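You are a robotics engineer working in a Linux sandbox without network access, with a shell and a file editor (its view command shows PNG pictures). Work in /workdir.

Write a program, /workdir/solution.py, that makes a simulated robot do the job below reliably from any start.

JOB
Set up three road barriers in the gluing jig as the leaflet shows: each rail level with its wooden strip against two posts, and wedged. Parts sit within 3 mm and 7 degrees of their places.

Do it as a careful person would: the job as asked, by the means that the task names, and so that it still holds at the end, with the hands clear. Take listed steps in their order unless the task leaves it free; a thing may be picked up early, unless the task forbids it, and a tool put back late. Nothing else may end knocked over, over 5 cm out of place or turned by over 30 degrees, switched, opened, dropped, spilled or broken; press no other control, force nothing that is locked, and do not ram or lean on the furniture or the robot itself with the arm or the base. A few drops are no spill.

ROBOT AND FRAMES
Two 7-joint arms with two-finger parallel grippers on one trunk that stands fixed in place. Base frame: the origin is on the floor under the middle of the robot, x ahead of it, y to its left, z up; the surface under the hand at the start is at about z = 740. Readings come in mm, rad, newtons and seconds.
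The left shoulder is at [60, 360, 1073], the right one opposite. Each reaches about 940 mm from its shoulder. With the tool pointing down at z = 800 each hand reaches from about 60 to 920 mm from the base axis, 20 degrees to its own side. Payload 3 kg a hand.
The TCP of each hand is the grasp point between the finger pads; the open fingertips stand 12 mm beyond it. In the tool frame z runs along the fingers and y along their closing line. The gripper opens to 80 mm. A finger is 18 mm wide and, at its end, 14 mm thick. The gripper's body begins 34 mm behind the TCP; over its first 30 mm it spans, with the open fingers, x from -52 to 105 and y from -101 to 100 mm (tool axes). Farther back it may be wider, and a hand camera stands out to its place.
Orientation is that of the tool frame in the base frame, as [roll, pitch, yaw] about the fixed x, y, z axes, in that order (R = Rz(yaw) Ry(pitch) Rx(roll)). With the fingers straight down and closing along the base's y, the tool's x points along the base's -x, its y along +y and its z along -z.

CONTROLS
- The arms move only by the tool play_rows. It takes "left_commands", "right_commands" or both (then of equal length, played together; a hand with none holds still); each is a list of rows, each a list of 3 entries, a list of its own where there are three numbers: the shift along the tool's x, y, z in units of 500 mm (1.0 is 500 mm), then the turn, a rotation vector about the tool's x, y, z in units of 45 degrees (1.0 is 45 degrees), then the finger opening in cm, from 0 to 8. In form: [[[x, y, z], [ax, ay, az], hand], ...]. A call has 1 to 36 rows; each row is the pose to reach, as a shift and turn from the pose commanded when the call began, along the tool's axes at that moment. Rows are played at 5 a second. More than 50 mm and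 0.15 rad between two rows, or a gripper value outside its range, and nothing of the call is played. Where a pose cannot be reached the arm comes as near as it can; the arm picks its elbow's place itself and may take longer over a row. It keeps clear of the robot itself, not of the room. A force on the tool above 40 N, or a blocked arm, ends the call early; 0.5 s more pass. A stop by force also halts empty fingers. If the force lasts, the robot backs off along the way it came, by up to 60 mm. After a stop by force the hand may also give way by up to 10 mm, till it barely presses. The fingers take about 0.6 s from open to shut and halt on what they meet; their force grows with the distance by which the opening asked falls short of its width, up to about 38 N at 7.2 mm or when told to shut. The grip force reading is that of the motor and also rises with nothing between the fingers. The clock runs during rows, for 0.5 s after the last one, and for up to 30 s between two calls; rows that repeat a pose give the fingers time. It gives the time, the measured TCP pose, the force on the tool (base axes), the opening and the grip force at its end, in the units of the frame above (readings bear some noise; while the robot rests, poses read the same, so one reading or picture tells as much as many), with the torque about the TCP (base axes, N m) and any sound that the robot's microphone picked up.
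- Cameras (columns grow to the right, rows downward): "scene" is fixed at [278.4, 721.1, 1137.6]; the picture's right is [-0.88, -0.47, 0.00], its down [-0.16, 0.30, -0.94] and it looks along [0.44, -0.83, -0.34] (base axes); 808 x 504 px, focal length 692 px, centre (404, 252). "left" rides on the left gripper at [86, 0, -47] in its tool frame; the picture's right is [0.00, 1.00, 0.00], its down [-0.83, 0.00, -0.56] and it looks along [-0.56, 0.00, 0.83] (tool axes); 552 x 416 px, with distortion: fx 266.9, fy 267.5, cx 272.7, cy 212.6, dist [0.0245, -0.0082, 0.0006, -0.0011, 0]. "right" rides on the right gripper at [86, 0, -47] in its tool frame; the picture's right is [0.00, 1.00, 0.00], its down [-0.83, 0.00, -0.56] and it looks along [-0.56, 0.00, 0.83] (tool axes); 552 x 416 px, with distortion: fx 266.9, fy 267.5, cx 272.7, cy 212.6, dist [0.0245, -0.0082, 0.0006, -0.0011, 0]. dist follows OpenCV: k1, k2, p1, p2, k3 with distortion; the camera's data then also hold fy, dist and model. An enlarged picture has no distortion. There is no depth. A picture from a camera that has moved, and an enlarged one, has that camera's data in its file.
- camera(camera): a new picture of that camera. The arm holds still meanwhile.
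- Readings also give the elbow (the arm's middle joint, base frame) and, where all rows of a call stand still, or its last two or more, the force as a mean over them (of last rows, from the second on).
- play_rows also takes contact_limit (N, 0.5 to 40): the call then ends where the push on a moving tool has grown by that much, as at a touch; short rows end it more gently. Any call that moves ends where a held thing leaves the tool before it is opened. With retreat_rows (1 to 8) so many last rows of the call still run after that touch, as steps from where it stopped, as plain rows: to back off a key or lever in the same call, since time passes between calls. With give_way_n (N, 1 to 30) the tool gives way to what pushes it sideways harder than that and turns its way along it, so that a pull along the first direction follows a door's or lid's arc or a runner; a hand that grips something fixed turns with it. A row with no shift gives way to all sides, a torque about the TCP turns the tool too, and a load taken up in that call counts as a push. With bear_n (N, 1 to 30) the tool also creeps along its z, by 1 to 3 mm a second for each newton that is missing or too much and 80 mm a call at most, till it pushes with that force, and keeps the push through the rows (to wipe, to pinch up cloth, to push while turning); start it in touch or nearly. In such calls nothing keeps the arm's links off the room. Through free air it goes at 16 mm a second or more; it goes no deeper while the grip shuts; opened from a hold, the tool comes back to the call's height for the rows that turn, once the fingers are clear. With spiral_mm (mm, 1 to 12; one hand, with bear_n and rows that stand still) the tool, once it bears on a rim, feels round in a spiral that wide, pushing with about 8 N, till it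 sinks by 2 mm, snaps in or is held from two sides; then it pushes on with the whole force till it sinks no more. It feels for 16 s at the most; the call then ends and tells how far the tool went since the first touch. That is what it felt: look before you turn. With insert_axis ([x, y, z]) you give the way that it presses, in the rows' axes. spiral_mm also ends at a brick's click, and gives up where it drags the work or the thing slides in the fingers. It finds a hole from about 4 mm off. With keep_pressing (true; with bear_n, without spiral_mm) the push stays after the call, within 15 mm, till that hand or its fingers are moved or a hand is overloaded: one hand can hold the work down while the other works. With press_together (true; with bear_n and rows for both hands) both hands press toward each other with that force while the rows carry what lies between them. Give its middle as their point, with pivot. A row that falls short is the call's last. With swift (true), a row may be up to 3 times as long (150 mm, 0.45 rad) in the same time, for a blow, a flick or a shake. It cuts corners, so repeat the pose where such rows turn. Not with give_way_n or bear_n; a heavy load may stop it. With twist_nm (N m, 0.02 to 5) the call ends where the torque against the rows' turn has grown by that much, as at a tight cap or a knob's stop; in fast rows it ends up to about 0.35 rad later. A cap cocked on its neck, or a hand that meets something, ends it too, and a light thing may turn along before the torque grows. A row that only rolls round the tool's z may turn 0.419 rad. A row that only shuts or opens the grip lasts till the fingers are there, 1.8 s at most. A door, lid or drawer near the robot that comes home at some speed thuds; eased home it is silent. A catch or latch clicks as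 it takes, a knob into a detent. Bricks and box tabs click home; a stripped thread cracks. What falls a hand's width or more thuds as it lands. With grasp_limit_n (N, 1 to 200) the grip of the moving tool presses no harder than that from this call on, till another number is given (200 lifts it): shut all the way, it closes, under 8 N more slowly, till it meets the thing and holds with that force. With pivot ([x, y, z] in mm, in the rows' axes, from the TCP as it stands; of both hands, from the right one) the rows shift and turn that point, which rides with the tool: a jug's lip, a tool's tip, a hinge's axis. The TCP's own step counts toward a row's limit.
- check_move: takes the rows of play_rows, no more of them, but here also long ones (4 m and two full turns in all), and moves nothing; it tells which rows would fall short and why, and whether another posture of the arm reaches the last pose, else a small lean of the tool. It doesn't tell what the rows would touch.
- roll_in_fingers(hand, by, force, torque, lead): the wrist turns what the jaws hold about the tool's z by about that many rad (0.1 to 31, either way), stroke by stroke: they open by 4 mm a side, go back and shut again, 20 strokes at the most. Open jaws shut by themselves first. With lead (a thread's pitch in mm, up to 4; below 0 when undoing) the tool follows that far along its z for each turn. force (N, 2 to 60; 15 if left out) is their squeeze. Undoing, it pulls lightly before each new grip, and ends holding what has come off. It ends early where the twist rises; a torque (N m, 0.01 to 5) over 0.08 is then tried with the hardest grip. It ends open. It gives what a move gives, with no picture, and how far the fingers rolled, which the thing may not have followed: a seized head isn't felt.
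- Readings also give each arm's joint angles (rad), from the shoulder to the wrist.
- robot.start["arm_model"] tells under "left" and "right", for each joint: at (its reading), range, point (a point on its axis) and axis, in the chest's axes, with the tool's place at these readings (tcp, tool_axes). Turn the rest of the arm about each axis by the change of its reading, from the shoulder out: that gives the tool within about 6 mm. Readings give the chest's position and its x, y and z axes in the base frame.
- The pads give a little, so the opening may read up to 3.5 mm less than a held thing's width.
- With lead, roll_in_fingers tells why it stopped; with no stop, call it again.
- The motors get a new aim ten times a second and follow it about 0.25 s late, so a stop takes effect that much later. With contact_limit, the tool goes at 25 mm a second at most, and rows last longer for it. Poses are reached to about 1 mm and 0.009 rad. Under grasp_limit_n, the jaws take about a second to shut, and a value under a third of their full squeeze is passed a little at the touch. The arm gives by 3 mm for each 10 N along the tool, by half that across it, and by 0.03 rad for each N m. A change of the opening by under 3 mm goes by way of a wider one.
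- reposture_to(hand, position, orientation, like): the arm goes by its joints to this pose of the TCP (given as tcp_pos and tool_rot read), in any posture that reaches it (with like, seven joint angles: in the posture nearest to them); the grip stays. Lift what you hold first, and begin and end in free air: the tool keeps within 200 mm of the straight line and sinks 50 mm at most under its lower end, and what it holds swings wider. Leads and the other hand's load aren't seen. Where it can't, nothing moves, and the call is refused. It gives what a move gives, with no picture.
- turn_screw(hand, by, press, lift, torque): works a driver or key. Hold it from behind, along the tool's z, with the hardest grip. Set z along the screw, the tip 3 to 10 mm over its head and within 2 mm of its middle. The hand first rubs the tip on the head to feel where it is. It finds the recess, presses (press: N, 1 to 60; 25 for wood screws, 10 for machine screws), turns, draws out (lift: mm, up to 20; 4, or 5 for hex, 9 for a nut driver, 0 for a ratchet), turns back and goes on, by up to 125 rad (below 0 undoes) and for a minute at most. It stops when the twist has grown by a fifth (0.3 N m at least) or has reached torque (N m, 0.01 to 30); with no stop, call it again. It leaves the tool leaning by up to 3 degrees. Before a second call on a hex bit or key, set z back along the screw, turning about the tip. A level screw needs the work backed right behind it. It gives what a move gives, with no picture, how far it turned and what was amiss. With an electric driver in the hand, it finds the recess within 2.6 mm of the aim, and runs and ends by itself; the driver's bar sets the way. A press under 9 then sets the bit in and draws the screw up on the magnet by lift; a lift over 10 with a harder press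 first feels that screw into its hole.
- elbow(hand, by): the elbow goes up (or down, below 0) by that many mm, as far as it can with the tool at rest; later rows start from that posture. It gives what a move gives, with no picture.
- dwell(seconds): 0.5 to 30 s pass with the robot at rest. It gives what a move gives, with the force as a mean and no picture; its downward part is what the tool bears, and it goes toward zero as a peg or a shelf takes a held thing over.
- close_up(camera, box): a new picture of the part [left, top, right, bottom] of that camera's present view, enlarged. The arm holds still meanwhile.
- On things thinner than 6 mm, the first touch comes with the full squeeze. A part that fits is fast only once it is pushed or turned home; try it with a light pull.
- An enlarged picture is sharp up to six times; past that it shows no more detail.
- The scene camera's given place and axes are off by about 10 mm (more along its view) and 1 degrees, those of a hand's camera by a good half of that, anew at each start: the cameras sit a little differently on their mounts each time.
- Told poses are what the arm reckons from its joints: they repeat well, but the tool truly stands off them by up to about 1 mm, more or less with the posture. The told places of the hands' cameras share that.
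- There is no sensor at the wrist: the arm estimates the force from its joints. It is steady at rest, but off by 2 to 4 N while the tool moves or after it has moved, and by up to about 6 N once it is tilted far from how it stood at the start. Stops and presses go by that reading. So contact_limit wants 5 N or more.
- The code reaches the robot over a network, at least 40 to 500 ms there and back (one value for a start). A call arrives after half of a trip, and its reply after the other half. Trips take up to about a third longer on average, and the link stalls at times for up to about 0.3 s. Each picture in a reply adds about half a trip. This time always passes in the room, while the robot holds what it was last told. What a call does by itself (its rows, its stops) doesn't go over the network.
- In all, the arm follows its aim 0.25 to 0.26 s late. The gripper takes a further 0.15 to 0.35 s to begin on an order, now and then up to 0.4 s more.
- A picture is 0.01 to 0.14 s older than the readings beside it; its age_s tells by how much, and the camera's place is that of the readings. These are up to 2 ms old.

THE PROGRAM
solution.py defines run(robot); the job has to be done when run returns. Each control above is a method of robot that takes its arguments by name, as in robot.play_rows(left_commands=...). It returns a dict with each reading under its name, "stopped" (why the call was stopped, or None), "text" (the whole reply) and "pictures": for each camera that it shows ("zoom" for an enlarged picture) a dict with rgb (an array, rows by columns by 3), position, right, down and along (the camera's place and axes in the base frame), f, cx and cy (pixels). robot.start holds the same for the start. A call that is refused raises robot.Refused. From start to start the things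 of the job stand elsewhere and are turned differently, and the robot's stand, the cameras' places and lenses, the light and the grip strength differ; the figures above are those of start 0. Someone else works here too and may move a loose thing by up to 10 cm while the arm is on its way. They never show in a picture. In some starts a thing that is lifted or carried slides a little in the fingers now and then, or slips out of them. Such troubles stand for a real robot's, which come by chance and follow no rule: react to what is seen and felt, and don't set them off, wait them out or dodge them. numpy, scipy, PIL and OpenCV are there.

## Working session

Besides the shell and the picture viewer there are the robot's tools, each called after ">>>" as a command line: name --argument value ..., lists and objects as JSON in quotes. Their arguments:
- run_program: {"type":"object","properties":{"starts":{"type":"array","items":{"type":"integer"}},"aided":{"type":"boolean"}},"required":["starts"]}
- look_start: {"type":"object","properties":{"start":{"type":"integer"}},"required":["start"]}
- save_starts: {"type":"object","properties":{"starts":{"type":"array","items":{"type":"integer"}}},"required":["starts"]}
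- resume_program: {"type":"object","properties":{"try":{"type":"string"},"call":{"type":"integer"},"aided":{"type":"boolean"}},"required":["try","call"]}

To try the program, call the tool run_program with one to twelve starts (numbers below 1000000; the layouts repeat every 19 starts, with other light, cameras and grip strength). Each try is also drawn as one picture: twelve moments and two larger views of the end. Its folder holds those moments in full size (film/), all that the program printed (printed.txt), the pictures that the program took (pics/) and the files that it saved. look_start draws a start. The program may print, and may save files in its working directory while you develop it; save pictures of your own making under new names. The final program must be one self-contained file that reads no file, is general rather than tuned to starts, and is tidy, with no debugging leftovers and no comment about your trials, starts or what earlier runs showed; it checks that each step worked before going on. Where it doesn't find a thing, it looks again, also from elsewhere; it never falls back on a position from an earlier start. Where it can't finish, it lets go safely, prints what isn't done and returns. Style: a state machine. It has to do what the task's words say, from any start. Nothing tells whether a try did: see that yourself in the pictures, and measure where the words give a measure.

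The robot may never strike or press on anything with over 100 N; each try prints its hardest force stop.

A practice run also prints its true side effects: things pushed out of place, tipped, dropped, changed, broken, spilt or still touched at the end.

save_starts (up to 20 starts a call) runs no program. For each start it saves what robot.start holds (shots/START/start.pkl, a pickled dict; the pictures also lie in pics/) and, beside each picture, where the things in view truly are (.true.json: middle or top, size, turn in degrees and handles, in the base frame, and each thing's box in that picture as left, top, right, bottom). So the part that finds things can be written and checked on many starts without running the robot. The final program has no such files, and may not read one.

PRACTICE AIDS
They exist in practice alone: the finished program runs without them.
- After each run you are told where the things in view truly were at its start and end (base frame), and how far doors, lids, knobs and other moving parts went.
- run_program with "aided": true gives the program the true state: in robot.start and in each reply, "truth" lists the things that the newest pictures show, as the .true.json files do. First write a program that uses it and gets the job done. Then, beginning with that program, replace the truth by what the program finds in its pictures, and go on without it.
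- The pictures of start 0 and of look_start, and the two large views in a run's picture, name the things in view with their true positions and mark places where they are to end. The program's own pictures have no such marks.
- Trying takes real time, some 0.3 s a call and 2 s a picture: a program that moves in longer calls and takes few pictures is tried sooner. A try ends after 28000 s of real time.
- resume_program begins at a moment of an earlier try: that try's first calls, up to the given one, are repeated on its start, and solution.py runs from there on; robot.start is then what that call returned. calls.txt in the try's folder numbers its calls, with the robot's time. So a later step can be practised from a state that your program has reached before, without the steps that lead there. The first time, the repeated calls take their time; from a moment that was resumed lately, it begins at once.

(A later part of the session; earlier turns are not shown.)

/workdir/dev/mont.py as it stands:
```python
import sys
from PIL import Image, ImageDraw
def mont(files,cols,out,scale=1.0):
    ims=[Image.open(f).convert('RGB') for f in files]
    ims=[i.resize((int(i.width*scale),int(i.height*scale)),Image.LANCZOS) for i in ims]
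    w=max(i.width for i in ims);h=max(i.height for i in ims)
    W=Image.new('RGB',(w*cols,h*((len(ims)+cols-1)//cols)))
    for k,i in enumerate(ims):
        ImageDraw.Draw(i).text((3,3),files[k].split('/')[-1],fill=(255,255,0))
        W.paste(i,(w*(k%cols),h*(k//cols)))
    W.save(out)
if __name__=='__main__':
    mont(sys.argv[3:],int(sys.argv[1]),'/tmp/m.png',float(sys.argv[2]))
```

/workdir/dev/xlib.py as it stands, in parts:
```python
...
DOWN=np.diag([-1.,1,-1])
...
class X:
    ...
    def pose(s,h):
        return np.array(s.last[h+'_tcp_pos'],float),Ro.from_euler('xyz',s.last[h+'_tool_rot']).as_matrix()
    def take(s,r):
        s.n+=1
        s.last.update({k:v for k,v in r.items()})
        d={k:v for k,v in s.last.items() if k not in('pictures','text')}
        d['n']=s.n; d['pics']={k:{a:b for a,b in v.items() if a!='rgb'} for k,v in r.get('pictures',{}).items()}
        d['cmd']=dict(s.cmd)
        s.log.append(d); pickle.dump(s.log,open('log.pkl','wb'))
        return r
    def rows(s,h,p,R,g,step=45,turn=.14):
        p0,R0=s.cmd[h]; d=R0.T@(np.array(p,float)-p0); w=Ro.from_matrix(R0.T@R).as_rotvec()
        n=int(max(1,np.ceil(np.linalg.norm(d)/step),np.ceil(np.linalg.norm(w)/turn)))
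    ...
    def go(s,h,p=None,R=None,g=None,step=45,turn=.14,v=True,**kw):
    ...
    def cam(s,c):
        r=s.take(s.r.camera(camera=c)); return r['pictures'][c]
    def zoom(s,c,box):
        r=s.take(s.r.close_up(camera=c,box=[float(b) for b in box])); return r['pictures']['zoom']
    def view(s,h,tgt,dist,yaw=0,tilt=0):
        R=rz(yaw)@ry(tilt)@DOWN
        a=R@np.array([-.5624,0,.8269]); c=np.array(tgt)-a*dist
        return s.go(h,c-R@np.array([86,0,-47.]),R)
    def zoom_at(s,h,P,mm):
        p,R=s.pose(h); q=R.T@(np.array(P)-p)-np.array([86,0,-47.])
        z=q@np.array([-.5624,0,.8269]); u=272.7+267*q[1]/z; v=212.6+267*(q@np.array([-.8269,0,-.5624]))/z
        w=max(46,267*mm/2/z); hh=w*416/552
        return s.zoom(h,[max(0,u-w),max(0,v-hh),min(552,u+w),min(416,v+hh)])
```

```bash
cd /workdir; cat runs/003_start0/printed.txt | cut -c1-600; ls runs/003_start0/pics | grep png | tr '\n' ' '
python3 dev/mont.py 3 1 runs/003_start0/pics/00[3-8]_zoom.png; which gcc cc g++; python3 -m pip list 2>/dev/null | head -60
```

```text
1 right go [ 790.1 -130.  1007.3] err [0.1 0.1 1.1] [ 0.001  0.003 -0.001] F [0.6, 1.2, 0.1] w 80.0 0.0 q [0.223, 0.552, 0.113, 1.585, -0.325, 0.616, 0.538] None []
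t: 2.4
left_tcp_pos: [604.0, 277.9, 1059.2]
left_tool_rot: [3.14, 0.002, -3.141]
left_force: [0.9, 1.8, 0.0]
left_moment: [-0.08, 0.14, -0.06]
left_grip_width: 80.0
left_grasp_force: 0.0
left_joint angles: [0.115, 0.019, 0.035, 2.077, -0.002, 1.044, 0.152]
left_elbow: [148.0, 347.2, 1387.0]
right_tcp_pos: [790.2, -129.9, 1008.4]
right_tool_rot: [3.14, 0.433, 3.14]
right_force: [0.6, 1.2, 0.1]
right_moment: [-0.22, 0.14, 0.07]
right_grip_width: 80.0
right_grasp_force: 0.0
right_joint angles: [0.223, 0.552, 0.113, 1.585, -0.325, 0.616, 0.538]
right_elbow: [286.8, -298.9, 1299.0]
right joints allow a turn about the tool's z of: [2.094, -4.538]
chest position: [-0.4, -0.2, 1072.9]
chest axes: [[1.0, 0.0, 0.0003], [0.0, 1.0, 0.0001], [-0.0003, -0.0001, 1.0]]
dict_keys(['stopped', 'text', 't', 'left_tcp_pos', 'left_tool_rot', 'left_force', 'left_moment', 'left_grip_width', 'left_grasp_force', 'left_joint angles', 'left_elbow', 'right_tcp_pos', 'right_tool_rot', 'right_force', 'right_moment', 'right_grip_width', 'right_grasp_force', 'right_joint angles', 'right_elbow', "right joints allow a turn about the tool's z of", 'chest position', 'chest axes', 'truth', 'pictures'])
taken dict_keys(['stopped', 'text', 'taken', 'truth', 'pictures'])
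5.792721748352051
9 right go [ 617.3 -120.   961.1] err [ 0.2 -0.3  0. ] [-0.002 -0.007 -0.001] F [1.2, 1.9, 0.2] w 80.0 0.1 q [0.187, 0.302, 0.232, 1.974, -0.096, 0.869, 0.471] None []
10 right go [ 708.2 -120.   909.4] err [ 0.1  0.1 -0.6] [ 0.001  0.002 -0.001] F [1.5, 1.0, 0.3] w 80.0 0.0 q [0.188, 0.86, 0.213, 1.157, -0.04, 1.464, 0.367] None []
every row is in reach
{'stopped': None, 'text': 'right hand would fall short: row 1 (row 1: the arm is stretched; short by 452.0 mm and 0.0 rad; no clear posture reaches the last pose from here)', 'right hand would fall short': 'row 1 (row 1: the arm is stretched; short by 452.0 mm and 0.0 rad; no clear posture reaches the last pose from here)', 'truth': [{'name': 'gluing jig', 'centre': [740.0, -120.0, 763.0], 'size': [240.0, 220.0, 47.0], 'yaw': -90.0, 'tilt': 0, 'foot_top_z': [740.0, 787.0]}, {'name': 'large barrier post', 'centre': [602.0, 284.0, 759.0], 'size': [39.0, 39.0, 37.0], 'yaw': -3.0, 'tilt': 0, 'foot
11.176918983459473
/workdir/runs/003_start0 ['.link', 'solution.py', 'printed.txt', 'pics', 'log.pkl'] 2 3.13.15 (main, Aug  5 2026, 12:25:43) [GCC 15.3.0]
4.12.0 1.16.1 2.3.5
000_left.png 000_right.png 000_scene.png 002_right.png 003_zoom.png 004_zoom.png 005_zoom.png 006_zoom.png 007_zoom.png 009_zoom.png 012_right.png 013_zoom.png 015_zoom.png 016_zoom.png 017_zoom.png which: no gcc in (/usr/local/sbin:/usr/local/bin:/usr/sbin:/usr/bin:/sbin:/bin)
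which: no cc in (/usr/local/sbin:/usr/local/bin:/usr/sbin:/usr/bin:/sbin:/bin)
which: no g++ in (/usr/local/sbin:/usr/local/bin:/usr/sbin:/usr/bin:/sbin:/bin)
```

View /tmp/m.png

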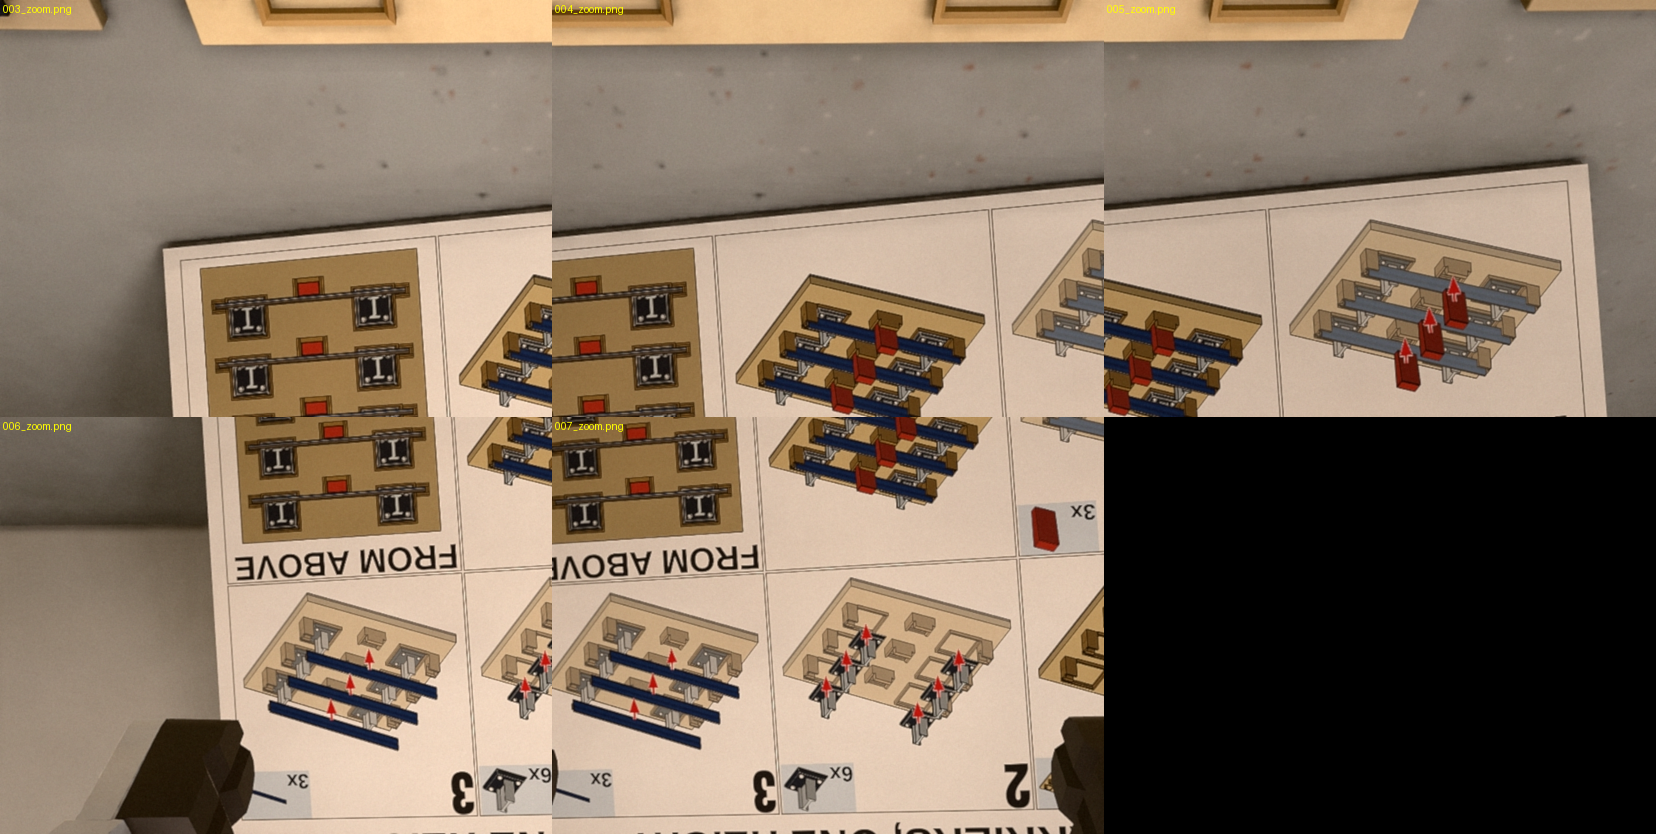

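```bash
cd /workdir; python3 - <<'EOF'
s=open('dev/xlib.py').read()
s=s.replace("""        s.log.append(d); pickle.dump(s.log,open('log.pkl','wb'))
""","""        s.log.append(d); pickle.dump(s.log,open('log.pkl','wb'))
        for k,v in r.get('pictures',{}).items():
            c=s.camera; pickle.dump(dict(pic=v,hand=c,pose=s.pose(c) if c!='scene' else None,state=d),open('p%03d.pkl'%s.n,'wb'))
""")
s=s.replace("        r=s.take(s.r.camera(camera=c))","        s.camera=c; r=s.take(s.r.camera(camera=c))").replace("        r=s.take(s.r.close_up","        s.camera=c; r=s.take(s.r.close_up")
open('dev/xlib.py','w').write(s)
s=open('dev/mont.py').read()
s=s.replace("ims=[Image.open(f).convert('RGB') for f in files]","import pickle\n    ims=[Image.fromarray(pickle.load(open(f,'rb'))['pic']['rgb']) if f.endswith('pkl') else Image.open(f).convert('RGB') for f in files]")
open('dev/mont.py','w').write(s)
EOF
cat dev/xlib.py > solution.py; cat >> solution.py <<'EOF'
def run(robot):
    x=X(robot); t0=time.time()
    x.go('left',[450,400,1050])
    J=np.array([640,-70,760.])
    h='right'
    for tgt,dist,yaw,tilt in [([575,-70,765],200,0,34),([575,-70,765],230,0,0),([575,-70,765],240,0,-25),([575,-120,765],220,85,0),([575,-120,765],240,85,-25),([575,-20,765],220,-85,0),([575,-70,765],220,-150,0),([575,-140,765],190,-60,30)]:
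        x.view(h,tgt,dist,yaw,tilt)
        x.cam(h)
        for P in([565,-160,765],[560,-70,765],[565,20,765]):
            try: x.zoom_at(h,P,90)
            except Exception as e: print(e)
    for tgt,dist,yaw,tilt in [([620,-270,760],220,0,0),([620,-245,760],240,-88,-30),([620,-440,760],240,88,-30),([600,-270,760],200,0,30)]:
        x.view(h,tgt,dist,yaw,tilt)
        x.cam(h)
        for P in(([600,-245,760],[715,-255,770],[565,-285,750]) if tgt[1]>-400 else ([590,-450,760],[700,-445,770],[515,-480,750])):
            try: x.zoom_at(h,P,80)
            except Exception as e: print(e)
    x.go('right',[450,-400,1050],DOWN)
    h='left'
    for tgt,dist,yaw,tilt in [([580,160,760],220,0,0),([580,160,760],200,0,34),([580,160,760],240,0,-30),([580,160,760],240,-90,-30),([580,160,760],220,-60,0),([580,160,760],220,60,0),([580,160,760],240,30,-30)]:
        x.view(h,tgt,dist,yaw,tilt)
        x.cam(h)
        for P in([570,203,767],[613,134,774],[520,125,766]):
            try: x.zoom_at(h,P,90)
            except Exception as e: print(e)
    print(time.time()-t0)
EOF
```

```text
(no output)
```

>>> run_program --starts '[4]' --aided true

```text
start 4: the program ran to its end; ended at 94 s after 97 calls; force stops 0; side effects: none; picture: runs/004_start4/film.png
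truly, at the start (base frame, mm): gluing jig middle [640.0, -70.0, 763.0], turned -90.0 degrees; large barrier post middle [456.0, 138.0, 759.0], turned 26.0 degrees; large barrier post middle [570.0, 203.0, 767.0], turned -93.0 degrees; large barrier rail middle [541.0, -382.0, 751.0], turned -105.0 degrees; red wedge middle [520.0, 125.0, 766.0], turned -150.0 degrees; large barrier post middle [699.0, 389.0, 759.0], turned -23.0 degrees; large barrier post middle [640.0, 203.0, 767.0], turned -88.0 degrees; large barrier rail middle [595.0, -345.0, 764.0], turned -92.0 degrees; red wedge middle [613.0, 134.0, 774.0], turned 24.0 degrees; large barrier post middle [724.0, 325.0, 765.0], turned 16.0 degrees; large barrier post middle [763.0, 208.0, 763.0], turned 52.0 degrees; large barrier rail middle [640.0, -347.0, 764.0], turned -92.0 degrees; red wedge middle [697.0, 175.0, 774.0], turned -42.0 degrees; post board middle [640.0, 205.0, 755.0], turned -90.0 degrees; barrier leaflet middle [872.0, -92.0, 873.0], turned -93.0 degrees; finished sample barrier middle [713.0, -349.0, 767.0], turned -92.0 degrees
truly, at the end (base frame, mm): gluing jig middle [640.0, -70.0, 763.0], turned -90.0 degrees; large barrier post middle [456.0, 138.0, 759.0], turned 26.0 degrees; large barrier post middle [570.0, 203.0, 767.0], turned -93.0 degrees; large barrier rail middle [541.0, -382.0, 751.0], turned -105.0 degrees; red wedge middle [520.0, 125.0, 766.0], turned -150.0 degrees; large barrier post middle [699.0, 389.0, 759.0], turned -23.0 degrees; large barrier post middle [640.0, 203.0, 767.0], turned -88.0 degrees; large barrier rail middle [595.0, -345.0, 764.0], turned -92.0 degrees; red wedge middle [613.0, 134.0, 774.0], turned 24.0 degrees; large barrier post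 middle [724.0, 325.0, 765.0], turned 16.0 degrees; large barrier post middle [763.0, 208.0, 763.0], turned 52.0 degrees; large barrier rail middle [640.0, -347.0, 764.0], turned -92.0 degrees; red wedge middle [697.0, 175.0, 774.0], turned -42.0 degrees; post board middle [640.0, 205.0, 755.0], turned -90.0 degrees; rail board middle [635.0, -347.0, 754.0], turned -92.0 degrees; finished sample barrier middle [713.0, -349.0, 767.0], turned -92.0 degrees
.4 -1.   0.1] [-0.002  0.005 -0.001] F [2.4, -1.2, -0.5] w 80.1 0.0 q [0.908, 0.489, -0.295, 1.876, 0.192, 0.81, 1.998] None []
32 right go [607.7 -51.1 899.9] err [-12.5  23.4  -0.2] [-0.002  0.001  0.396] F [1.2, -0.4, -0.4] w 80.1 0.1 q [1.651, 1.546, -1.627, 1.799, 1.532, 1.62, 2.072] None []
37 right go [ 593.5 -172.   870.8] err [34.9 27.8  0. ] [ 0.002 -0.002  0.398] F [0.7, -2.4, -1.1] w 80.1 0.1 q [1.173, 1.328, -1.412, 1.614, 1.466, 1.913, 0.26] None []
42 right go [ 582.3 -270.   894.9] err [73.9 31.   0.3] [0.001 0.002 0.398] F [1.0, 0.3, -0.2] w 80.1 0.0 q [1.354, 1.429, -1.552, 1.888, 1.442, 1.51, -0.927] None []
47 right go [ 615.9 -126.9  866.7] err [15.6 32.4 -0.3] [ 0.    -0.003  0.391] F [1.1, -0.7, 0.2] w 80.1 0.0 q [1.649, 1.468, -1.407, 1.794, 1.021, 1.14, 1.166] None []
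52 right go [ 615.9 -558.1  866.7] err [181.3  71.8   1.3] [-0.002  0.     0.36 ] F [1.6, -0.2, -0.9] w 80.1 0.0 q [-0.056, 1.428, -1.019, 0.471, 1.388, 1.829, -2.321] None []
57 right go [ 636.3 -270.   875.8] err [77.  60.3  0.4] [-0.008  0.     0.357] F [1.1, -0.5, -0.1] w 80.1 0.0 q [0.77, 1.415, -1.337, 0.895, 1.056, 1.957, -0.49] None []
62 right go [ 450. -400. 1050.] err [134.7   3.7   0.5] [ 0.003 -0.007  0.36 ] F [1.4, -0.8, -0.5] w 80.1 0.0 q [1.318, 1.19, -1.833, 2.08, 1.121, 1.599, -1.18] None []
63 left go [542.3 160.  894.9] err [-0.8 -0.2  0.4] [ 0.004  0.002 -0.002] F [-1.7, 1.5, -0.6] w 80.1 0.0 q [0.304, 0.201, 0.089, 2.32, -0.035, 0.625, 0.419] None []
68 left go [624.2 160.  872.9] err [0.2 0.1 1.1] [ 0.     0.002 -0.002] F [-3.0, 2.0, -1.7] w 80.1 0.1 q [0.208, 0.749, 0.103, 1.445, 0.098, 1.522, 0.269] None []
73 left go [461.9 160.  866.7] err [-0.1  0.4 -0.2] [-0.    -0.003  0.   ] F [-1.9, 0.0, 0.1] w 80.1 0.1 q [1.574, 0.302, -0.862, 2.78, 0.546, -0.26, 0.223] None []
78 left go [580.  278.1 866.7] err [-0.2  0.3  0.2] [-0.001 -0.003 -0.002] F [-1.7, -0.4, -1.3] w 80.1 0.1 q [-1.309, 1.108, 1.286, 2.271, -0.843, 0.731, -1.066] None []
83 left go [561.1 192.7 894.9] err [ 0.3 -0.3 -0.2] [ 0.002 -0.003 -0.001] F [-0.2, 1.6, -2.2] w 80.1 0.1 q [-0.888, 0.62, 1.222, 2.244, -0.824, 0.845, -0.168] None []
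88 left go [561.1 127.3 894.9] err [ 0.3 -0.4  0.6] [-0.001  0.002  0.005] F [-1.1, 2.3, 0.2] w 80.1 0.3 q [-0.415, 0.415, 0.855, 2.189, -0.475, 0.73, 1.813] None []
93 left go [477.7 100.9 866.7] err [ 0.  -0.3  0.2] [0.    0.002 0.001] F [-1.6, 1.8, -0.3] w 80.1 0.0 q [1.012, 0.206, -0.407, 2.466, -1.014, 0.466, 2.065] None []
80.98409533500671
```

```bash
cd /workdir; head -8 runs/004_start4/printed.txt; cd runs/004_start4;  python3 ../../dev/mont.py 3 1 p004.pkl p005.pkl p006.pkl p009.pkl p010.pkl p011.pkl p019.pkl p020.pkl p025.pkl
```

```text
1 left go [ 450.  400. 1050.] err [-0.2  0.1 -0.5] [-0.002 -0.002 -0.002] F [-1.2, 0.2, 0.2] w 80.1 0.0 q [0.077, -0.461, -0.173, 2.592, -0.087, 1.005, -0.035] None []
2 right go [619.2 -70.  877.9] err [-0.1 -0.4 -0.1] [-0.003 -0.003  0.003] F [-1.0, -1.5, -1.6] w 80.1 0.1 q [0.3, 0.833, 0.152, 1.295, 0.122, 1.562, 0.398] None []
7 right go [531.6 -70.  908.2] err [ 0.5 -0.7 -0.2] [-0.    -0.005 -0.004] F [1.7, -0.2, 0.8] w 80.1 0.2 q [0.429, 0.248, 0.12, 2.208, -0.052, 0.682, 0.592] None []
12 right go [466.6 -70.  881.6] err [-0.  -0.2  0.1] [-0.001 -0.002 -0.004] F [1.9, -0.7, 0.4] w 80.1 0.0 q [0.744, 0.154, -0.183, 2.508, -1.094, 0.232, 1.616] None []
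17 right go [ 571.7 -157.6  899.9] err [-0.  -0.9  0.1] [ 0.002  0.005 -0.002] F [1.8, -0.5, -0.1] w 80.1 0.1 q [0.026, 0.272, 0.347, 2.215, -0.141, 0.677, -1.009] None []
22 right go [ 565.6 -228.   881.6] err [ 0.1 -0.5  0.2] [-0.    -0.001 -0.003] F [-0.1, 0.1, 0.7] w 80.1 0.0 q [-0.394, 0.264, 0.585, 2.37, 0.592, 0.51, -1.829] None []
27 right go [571.7  17.6 899.9] err [-0.4 -1.   0.1] [-0.002  0.005 -0.001] F [2.4, -1.2, -0.5] w 80.1 0.0 q [0.908, 0.489, -0.295, 1.876, 0.192, 0.81, 1.998] None []
32 right go [607.7 -51.1 899.9] err [-12.5  23.4  -0.2] [-0.002  0.001  0.396] F [1.2, -0.4, -0.4] w 80.1 0.1 q [1.651, 1.546, -1.627, 1.799, 1.532, 1.62, 2.072] None []
```

View /tmp/m.png

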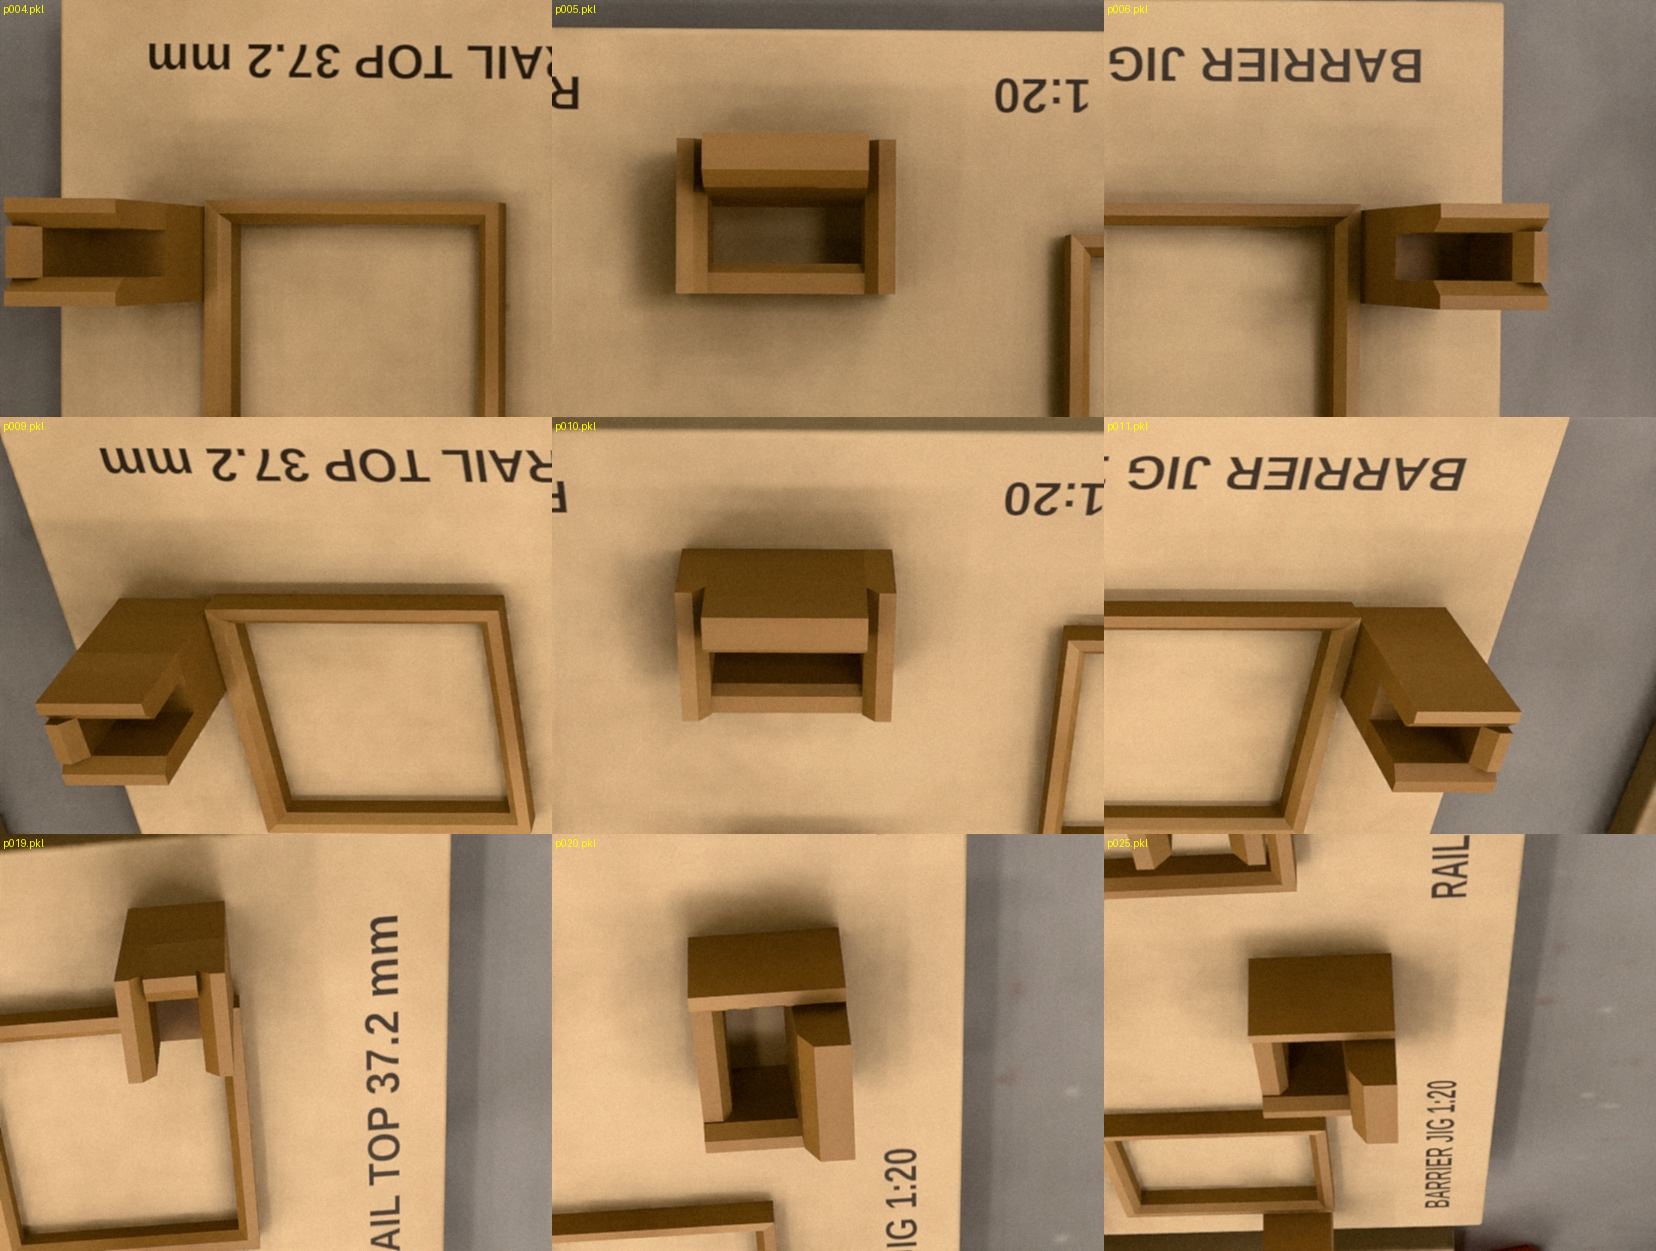

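```bash
cd /workdir/runs/004_start4;  python3 ../../dev/mont.py 3 1 p065.pkl p070.pkl p075.pkl p080.pkl p081.pkl p082.pkl p049.pkl p050.pkl p051.pkl
```

```text
(no output)
```

View /tmp/m.png

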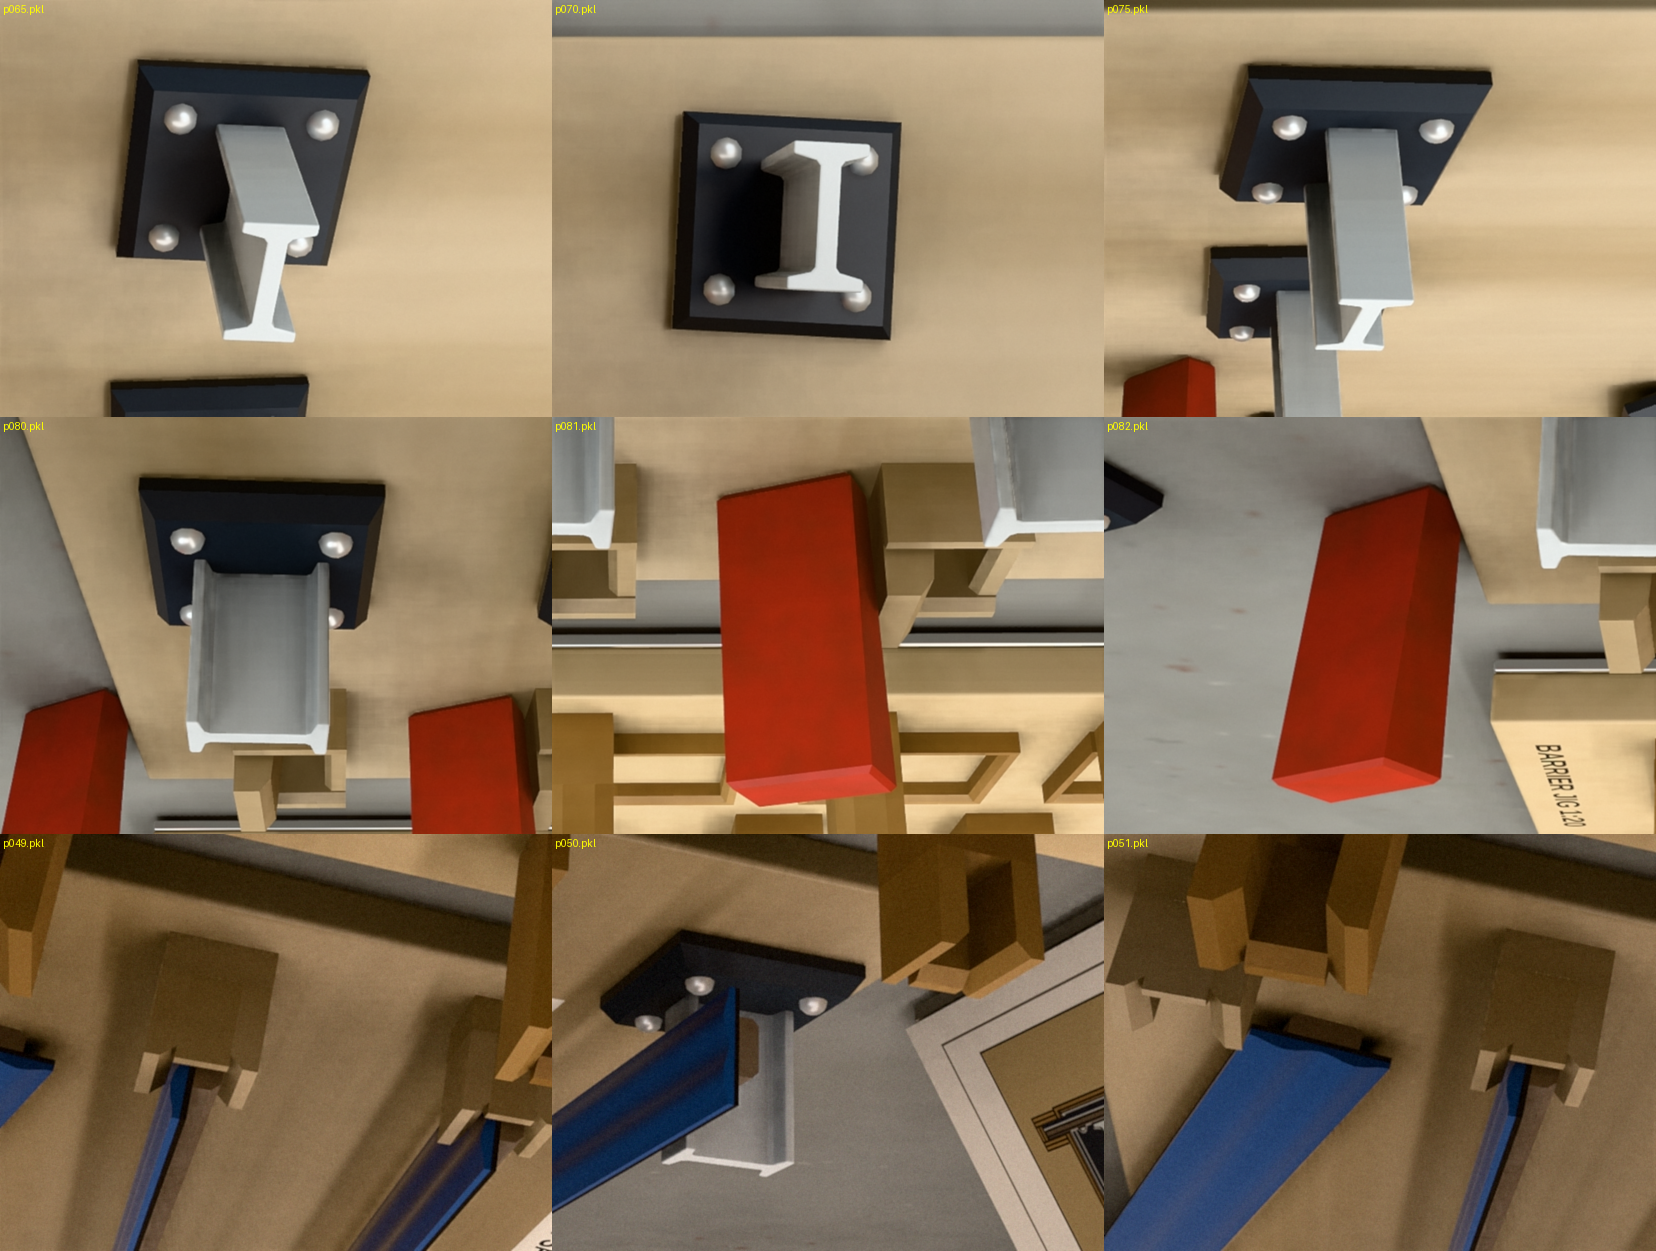

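```bash
cd /workdir; cat > dev/ba.py <<'EOF'
import numpy as np, cv2, pickle, glob, sys
from scipy.spatial.transform import Rotation as Ro
from scipy.optimize import least_squares
run=sys.argv[1]
D=[pickle.load(open(f,'rb')) for f in sorted(glob.glob(run+'/p*.pkl'))]
sift=cv2.SIFT_create(contrastThreshold=0.015)
def rays(p,uv):
    if 'dist' in p:
        K=np.array([[p['f'],0,p['cx']],[0,p['fy'],p['cy']],[0,0,1]])
        n=cv2.undistortPoints(uv.reshape(-1,1,2).astype(float),K,np.array(p['dist'])).reshape(-1,2)
    else: n=(uv-[p['cx'],p['cy']])/p['f']
    return n
out={}
for h in('right','left'):
    V=[d for d in D if d['hand']==h]
    for d in V:
        k,de=sift.detectAndCompute(cv2.cvtColor(d['pic']['rgb'],cv2.COLOR_RGB2GRAY),None)
        d['uv']=np.array([a.pt for a in k])-0.25; d['de']=de
        p=d['pic']; d['R']=np.array([p['right'],p['down'],p['along']]).T; d['n']=rays(p,d['uv']) if len(k) else None
    M=[]
    bf=cv2.BFMatcher()
    for i,a in enumerate(V):
        for j,b in enumerate(V[:i]):
            if a['de'] is None or b['de'] is None or len(b['de'])<3: continue
            m=[x for x,y in bf.knnMatch(a['de'],b['de'],k=2) if x.distance<0.6*y.distance]
            if np.linalg.norm(a['pic']['position']-b['pic']['position'])<5:
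                if 'dist' in b['pic'] and len(m)>5:
                    e=np.array([a['n'][x.queryIdx]-b['n'][x.trainIdx] for x in m])*267
                    print('same place zoom-full px',np.round(np.median(e,0),2),len(m),round(a['pic']['f']),np.round(np.median([b['uv'][x.trainIdx] for x in m],0)))
                continue
            for x in m: M.append((i,j,*a['n'][x.queryIdx],*b['n'][x.trainIdx]))
    M=np.array(M); I=M[:,0].astype(int);J=M[:,1].astype(int)
    R=np.array([d['R'] for d in V]); C=np.array([d['pic']['position'] for d in V])
    def res(x,pts=False):
        dR=Ro.from_rotvec(x[3:6]/200).as_matrix(); Rr=R@dR; Cc=C+R@x[:3]
        a=np.einsum('nij,nj->ni',Rr[I],np.c_[M[:,2:4],np.ones(len(M))]); b=np.einsum('nij,nj->ni',Rr[J],np.c_[M[:,4:6],np.ones(len(M))])
        n=np.cross(a,b); n/=np.linalg.norm(n,axis=1)[:,None]
        return np.sum(n*(Cc[I]-Cc[J]),1)
    x=np.zeros(6)
    for s in(5,2,.7): x=least_squares(res,x,loss='cauchy',f_scale=s).x
    r=res(x); print(h,len(M),'t',x[:3].round(2),'rot deg',np.degrees(x[3:]/200).round(2),'med',np.median(abs(r)),(abs(r)<1).mean())
    out[h]=np.r_[x[:3],x[3:]/200]
pickle.dump(out,open(run+'/cal.pk','wb'))
EOF
python3 dev/ba.py runs/004_start4; python3 -c "
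import pickle
for n in (3,4,5):
  p=pickle.load(open('runs/004_start4/p%03d.pkl'%n,'rb'))['pic']; print({k:v for k,v in p.items() if k!='rgb'})
from scipy.spatial.transform import Rotation as Ro
import numpy as np
for s in range(9):
  st=pickle.load(open(f'shots/{s}/start.pkl','rb'))
  for h in ('left','right'):
    p=st['pictures'][h]; R=Ro.from_euler('xyz',st[h+'_tool_rot']).as_matrix()
    print(s,h,(R.T@(p['position']-st[h+'_tcp_pos'])).round(1),(R.T@p['along']).round(3),p['f'],p['fy'],p['cx'],p['cy'],p['dist'],p['rgb'].shape)
"
```

```text
same place zoom-full px [0.72 0.56] 7 1235 [120. 198.]
same place zoom-full px [0.38 0.32] 12 1225 [277. 200.]
same place zoom-full px [0.58 0.5 ] 9 1230 [413. 209.]
same place zoom-full px [0.27 0.46] 7 1384 [154. 211.]
same place zoom-full px [ 0.02 -0.22] 17 1429 [173. 206.]
same place zoom-full px [ 0.28 -0.03] 12 1424 [366. 223.]
same place zoom-full px [0.36 0.09] 20 1213 [260. 169.]
same place zoom-full px [ 0.31 -0.  ] 12 1521 [294. 265.]
same place zoom-full px [0.68 0.37] 15 1606 [282. 313.]
same place zoom-full px [0.32 0.2 ] 14 1262 [287. 192.]
same place zoom-full px [0.23 0.19] 19 1603 [301. 244.]
same place zoom-full px [0.18 0.12] 27 1603 [290. 271.]
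same place zoom-full px [0.   0.72] 11 1608 [266. 314.]
same place zoom-full px [-0.34  0.53] 12 1516 [251. 251.]
same place zoom-full px [-0.   0.1] 16 1208 [259. 170.]
same place zoom-full px [0.54 0.2 ] 8 1606 [324. 296.]
same place zoom-full px [ 0.28 -0.05] 10 1408 [253. 234.]
same place zoom-full px [0.41 0.25] 19 1157 [156. 139.]
same place zoom-full px [-0.13  0.26] 20 1170 [170. 227.]
same place zoom-full px [ 0.16 -0.43] 11 1140 [285. 148.]
same place zoom-full px [0.39 0.14] 15 1129 [379.  30.]
same place zoom-full px [0.05 0.25] 6 1167 [302.  91.]
same place zoom-full px [0.11 0.58] 10 1507 [199. 226.]
same place zoom-full px [0.49 0.37] 7 1614 [200. 220.]
same place zoom-full px [0.46 0.33] 8 1603 [277. 258.]
same place zoom-full px [0.18 0.24] 10 1616 [123. 208.]
same place zoom-full px [0.93 1.54] 19 1571 [459. 211.]
same place zoom-full px [0.23 2.17] 8 1342 [376. 204.]
same place zoom-full px [0.91 1.81] 17 1586 [489. 214.]
same place zoom-full px [148.82  49.84] 13 1334 [ 13. 152.]
right 7956 t [-10.36 -11.11 209.8 ] rot deg [-10.66   9.66   1.81] med 20.62642718997261 0.05455002513826043
same place zoom-full px [0.16 0.04] 18 1288 [325. 216.]
same place zoom-full px [-0.09 -0.42] 9 1122 [194. 158.]
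same place zoom-full px [0.39 0.1 ] 27 1194 [326. 190.]
same place zoom-full px [ 0.57 -0.02] 8 1152 [230. 284.]
same place zoom-full px [0.34 0.24] 14 1400 [303. 212.]
same place zoom-full px [0.51 0.65] 10 1605 [253. 232.]
same place zoom-full px [0.37 0.5 ] 16 1129 [238. 214.]
same place zoom-full px [0.36 0.29] 20 1220 [252. 193.]
same place zoom-full px [0.31 0.44] 18 1582 [313. 233.]
same place zoom-full px [0.4 0.3] 7 1609 [241. 232.]
same place zoom-full px [0.19 0.4 ] 18 1166 [279. 175.]
same place zoom-full px [-0.23 -3.41] 11 1412 [322. 279.]
same place zoom-full px [0.39 0.18] 13 1430 [301. 260.]
same place zoom-full px [0.29 0.41] 10 1266 [198. 209.]
same place zoom-full px [0.17 0.21] 8 1120 [367. 117.]
same place zoom-full px [0.19 0.21] 22 1529 [300. 221.]
same place zoom-full px [0.05 0.08] 17 1528 [241. 246.]
same place zoom-full px [ 0.09 -0.02] 23 1075 [264. 209.]
left 1532 t [-2.3000e-01 -2.1600e+01  2.5038e+02] rot deg [ 60.21  19.07 -32.23] med 1.0148403798225323 0.4954308093994778
{'position': array([574.6, -69.9, 965.8]), 'right': array([-5.e-04,  1.e+00, -2.e-04]), 'down': array([1.0e+00, 5.0e-04, 8.2e-03]), 'along': array([ 8.2e-03, -2.0e-04, -1.0e+00]), 'f': 266.9, 'cx': 272.7, 'cy': 212.6, 'fy': 267.5, 'dist': array([ 0.0245, -0.0082,  0.0006, -0.0011,  0.    ]), 'model': 'radial', 'age_s': 0.027}
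{'position': array([574.4, -69.9, 965.7]), 'right': array([-3.e-04,  1.e+00, -1.e-04]), 'down': array([1.0e+00, 3.0e-04, 8.3e-03]), 'along': array([ 8.3e-03, -1.0e-04, -1.0e+00]), 'f': 1234.6, 'cx': 821.3, 'cy': 272.9, 'age_s': 0.041}
{'position': array([574.5, -69.9, 965.7]), 'right': array([-3.e-04,  1.e+00, -1.e-04]), 'down': array([1.0e+00, 4.0e-04, 8.5e-03]), 'along': array([ 8.5e-03, -1.0e-04, -1.0e+00]), 'f': 1225.4, 'cx': 270.1, 'cy': 301.7, 'age_s': 0.032}
0 left [ 85.8   0.3 -47.8] [-0.561 -0.     0.828] 266.9 267.5 272.7 212.6 [ 0.0245 -0.0082  0.0006 -0.0011  0.    ] (416, 552, 3)
0 right [ 86.1  -0.2 -48. ] [-0.562 -0.002  0.827] 266.9 267.5 272.7 212.6 [ 0.0245 -0.0082  0.0006 -0.0011  0.    ] (416, 552, 3)
1 left [ 85.9  -0.3 -47.7] [-0.563  0.001  0.826] 266.9 267.5 272.7 212.6 [ 0.0245 -0.0082  0.0006 -0.0011  0.    ] (416, 552, 3)
1 right [ 85.    0.2 -47.9] [-0.564  0.001  0.826] 266.9 267.5 272.7 212.6 [ 0.0245 -0.0082  0.0006 -0.0011  0.    ] (416, 552, 3)
2 left [ 85.9   0.4 -47.8] [-0.563  0.     0.827] 266.9 267.5 272.7 212.6 [ 0.0245 -0.0082  0.0006 -0.0011  0.    ] (416, 552, 3)
2 right [ 85.2  -1.  -48. ] [-0.563  0.001  0.826] 266.9 267.5 272.7 212.6 [ 0.0245 -0.0082  0.0006 -0.0011  0.    ] (416, 552, 3)
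3 left [ 86.2  -0.4 -47.7] [-0.563  0.001  0.826] 266.9 267.5 272.7 212.6 [ 0.0245 -0.0082  0.0006 -0.0011  0.    ] (416, 552, 3)
3 right [ 85.8   0.6 -47.8] [-0.563  0.     0.827] 266.9 267.5 272.7 212.6 [ 0.0245 -0.0082  0.0006 -0.0011  0.    ] (416, 552, 3)
4 left [ 86.1  -0.  -47.6] [-0.564  0.001  0.826] 266.9 267.5 272.7 212.6 [ 0.0245 -0.0082  0.0006 -0.0011  0.    ] (416, 552, 3)
4 right [ 85.6   0.8 -47.8] [-0.563  0.001  0.827] 266.9 267.5 272.7 212.6 [ 0.0245 -0.0082  0.0006 -0.0011  0.    ] (416, 552, 3)
5 left [ 85.6  -0.  -47.3] [-0.563  0.002  0.826] 266.9 267.5 272.7 212.6 [ 0.0245 -0.0082  0.0006 -0.0011  0.    ] (416, 552, 3)
5 right [ 86.2   0.5 -47.6] [-0.563  0.002  0.826] 266.9 267.5 272.7 212.6 [ 0.0245 -0.0082  0.0006 -0.0011  0.    ] (416, 552, 3)
6 left [ 85.1   0.3 -47.8] [-0.563 -0.     0.827] 266.9 267.5 272.7 212.6 [ 0.0245 -0.0082  0.0006 -0.0011  0.    ] (416, 552, 3)
6 right [ 86.3  -0.6 -48.2] [-0.563  0.     0.826] 266.9 267.5 272.7 212.6 [ 0.0245 -0.0082  0.0006 -0.0011  0.    ] (416, 552, 3)
7 left [ 85.9  -0.3 -47.8] [-0.562  0.001  0.827] 266.9 267.5 272.7 212.6 [ 0.0245 -0.0082  0.0006 -0.0011  0.    ] (416, 552, 3)
7 right [ 85.2   0.3 -48. ] [-0.562 -0.001  0.827] 266.9 267.5 272.7 212.6 [ 0.0245 -0.0082  0.0006 -0.0011  0.    ] (416, 552, 3)
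8 left [ 86.1   0.2 -48.1] [-0.561  0.001  0.828] 266.9 267.5 272.7 212.6 [ 0.0245 -0.0082  0.0006 -0.0011  0.    ] (416, 552, 3)
8 right [ 85.3   0.2 -47.8] [-0.562  0.002  0.827] 266.9 267.5 272.7 212.6 [ 0.0245 -0.0082  0.0006 -0.0011  0.    ] (416, 552, 3)
```

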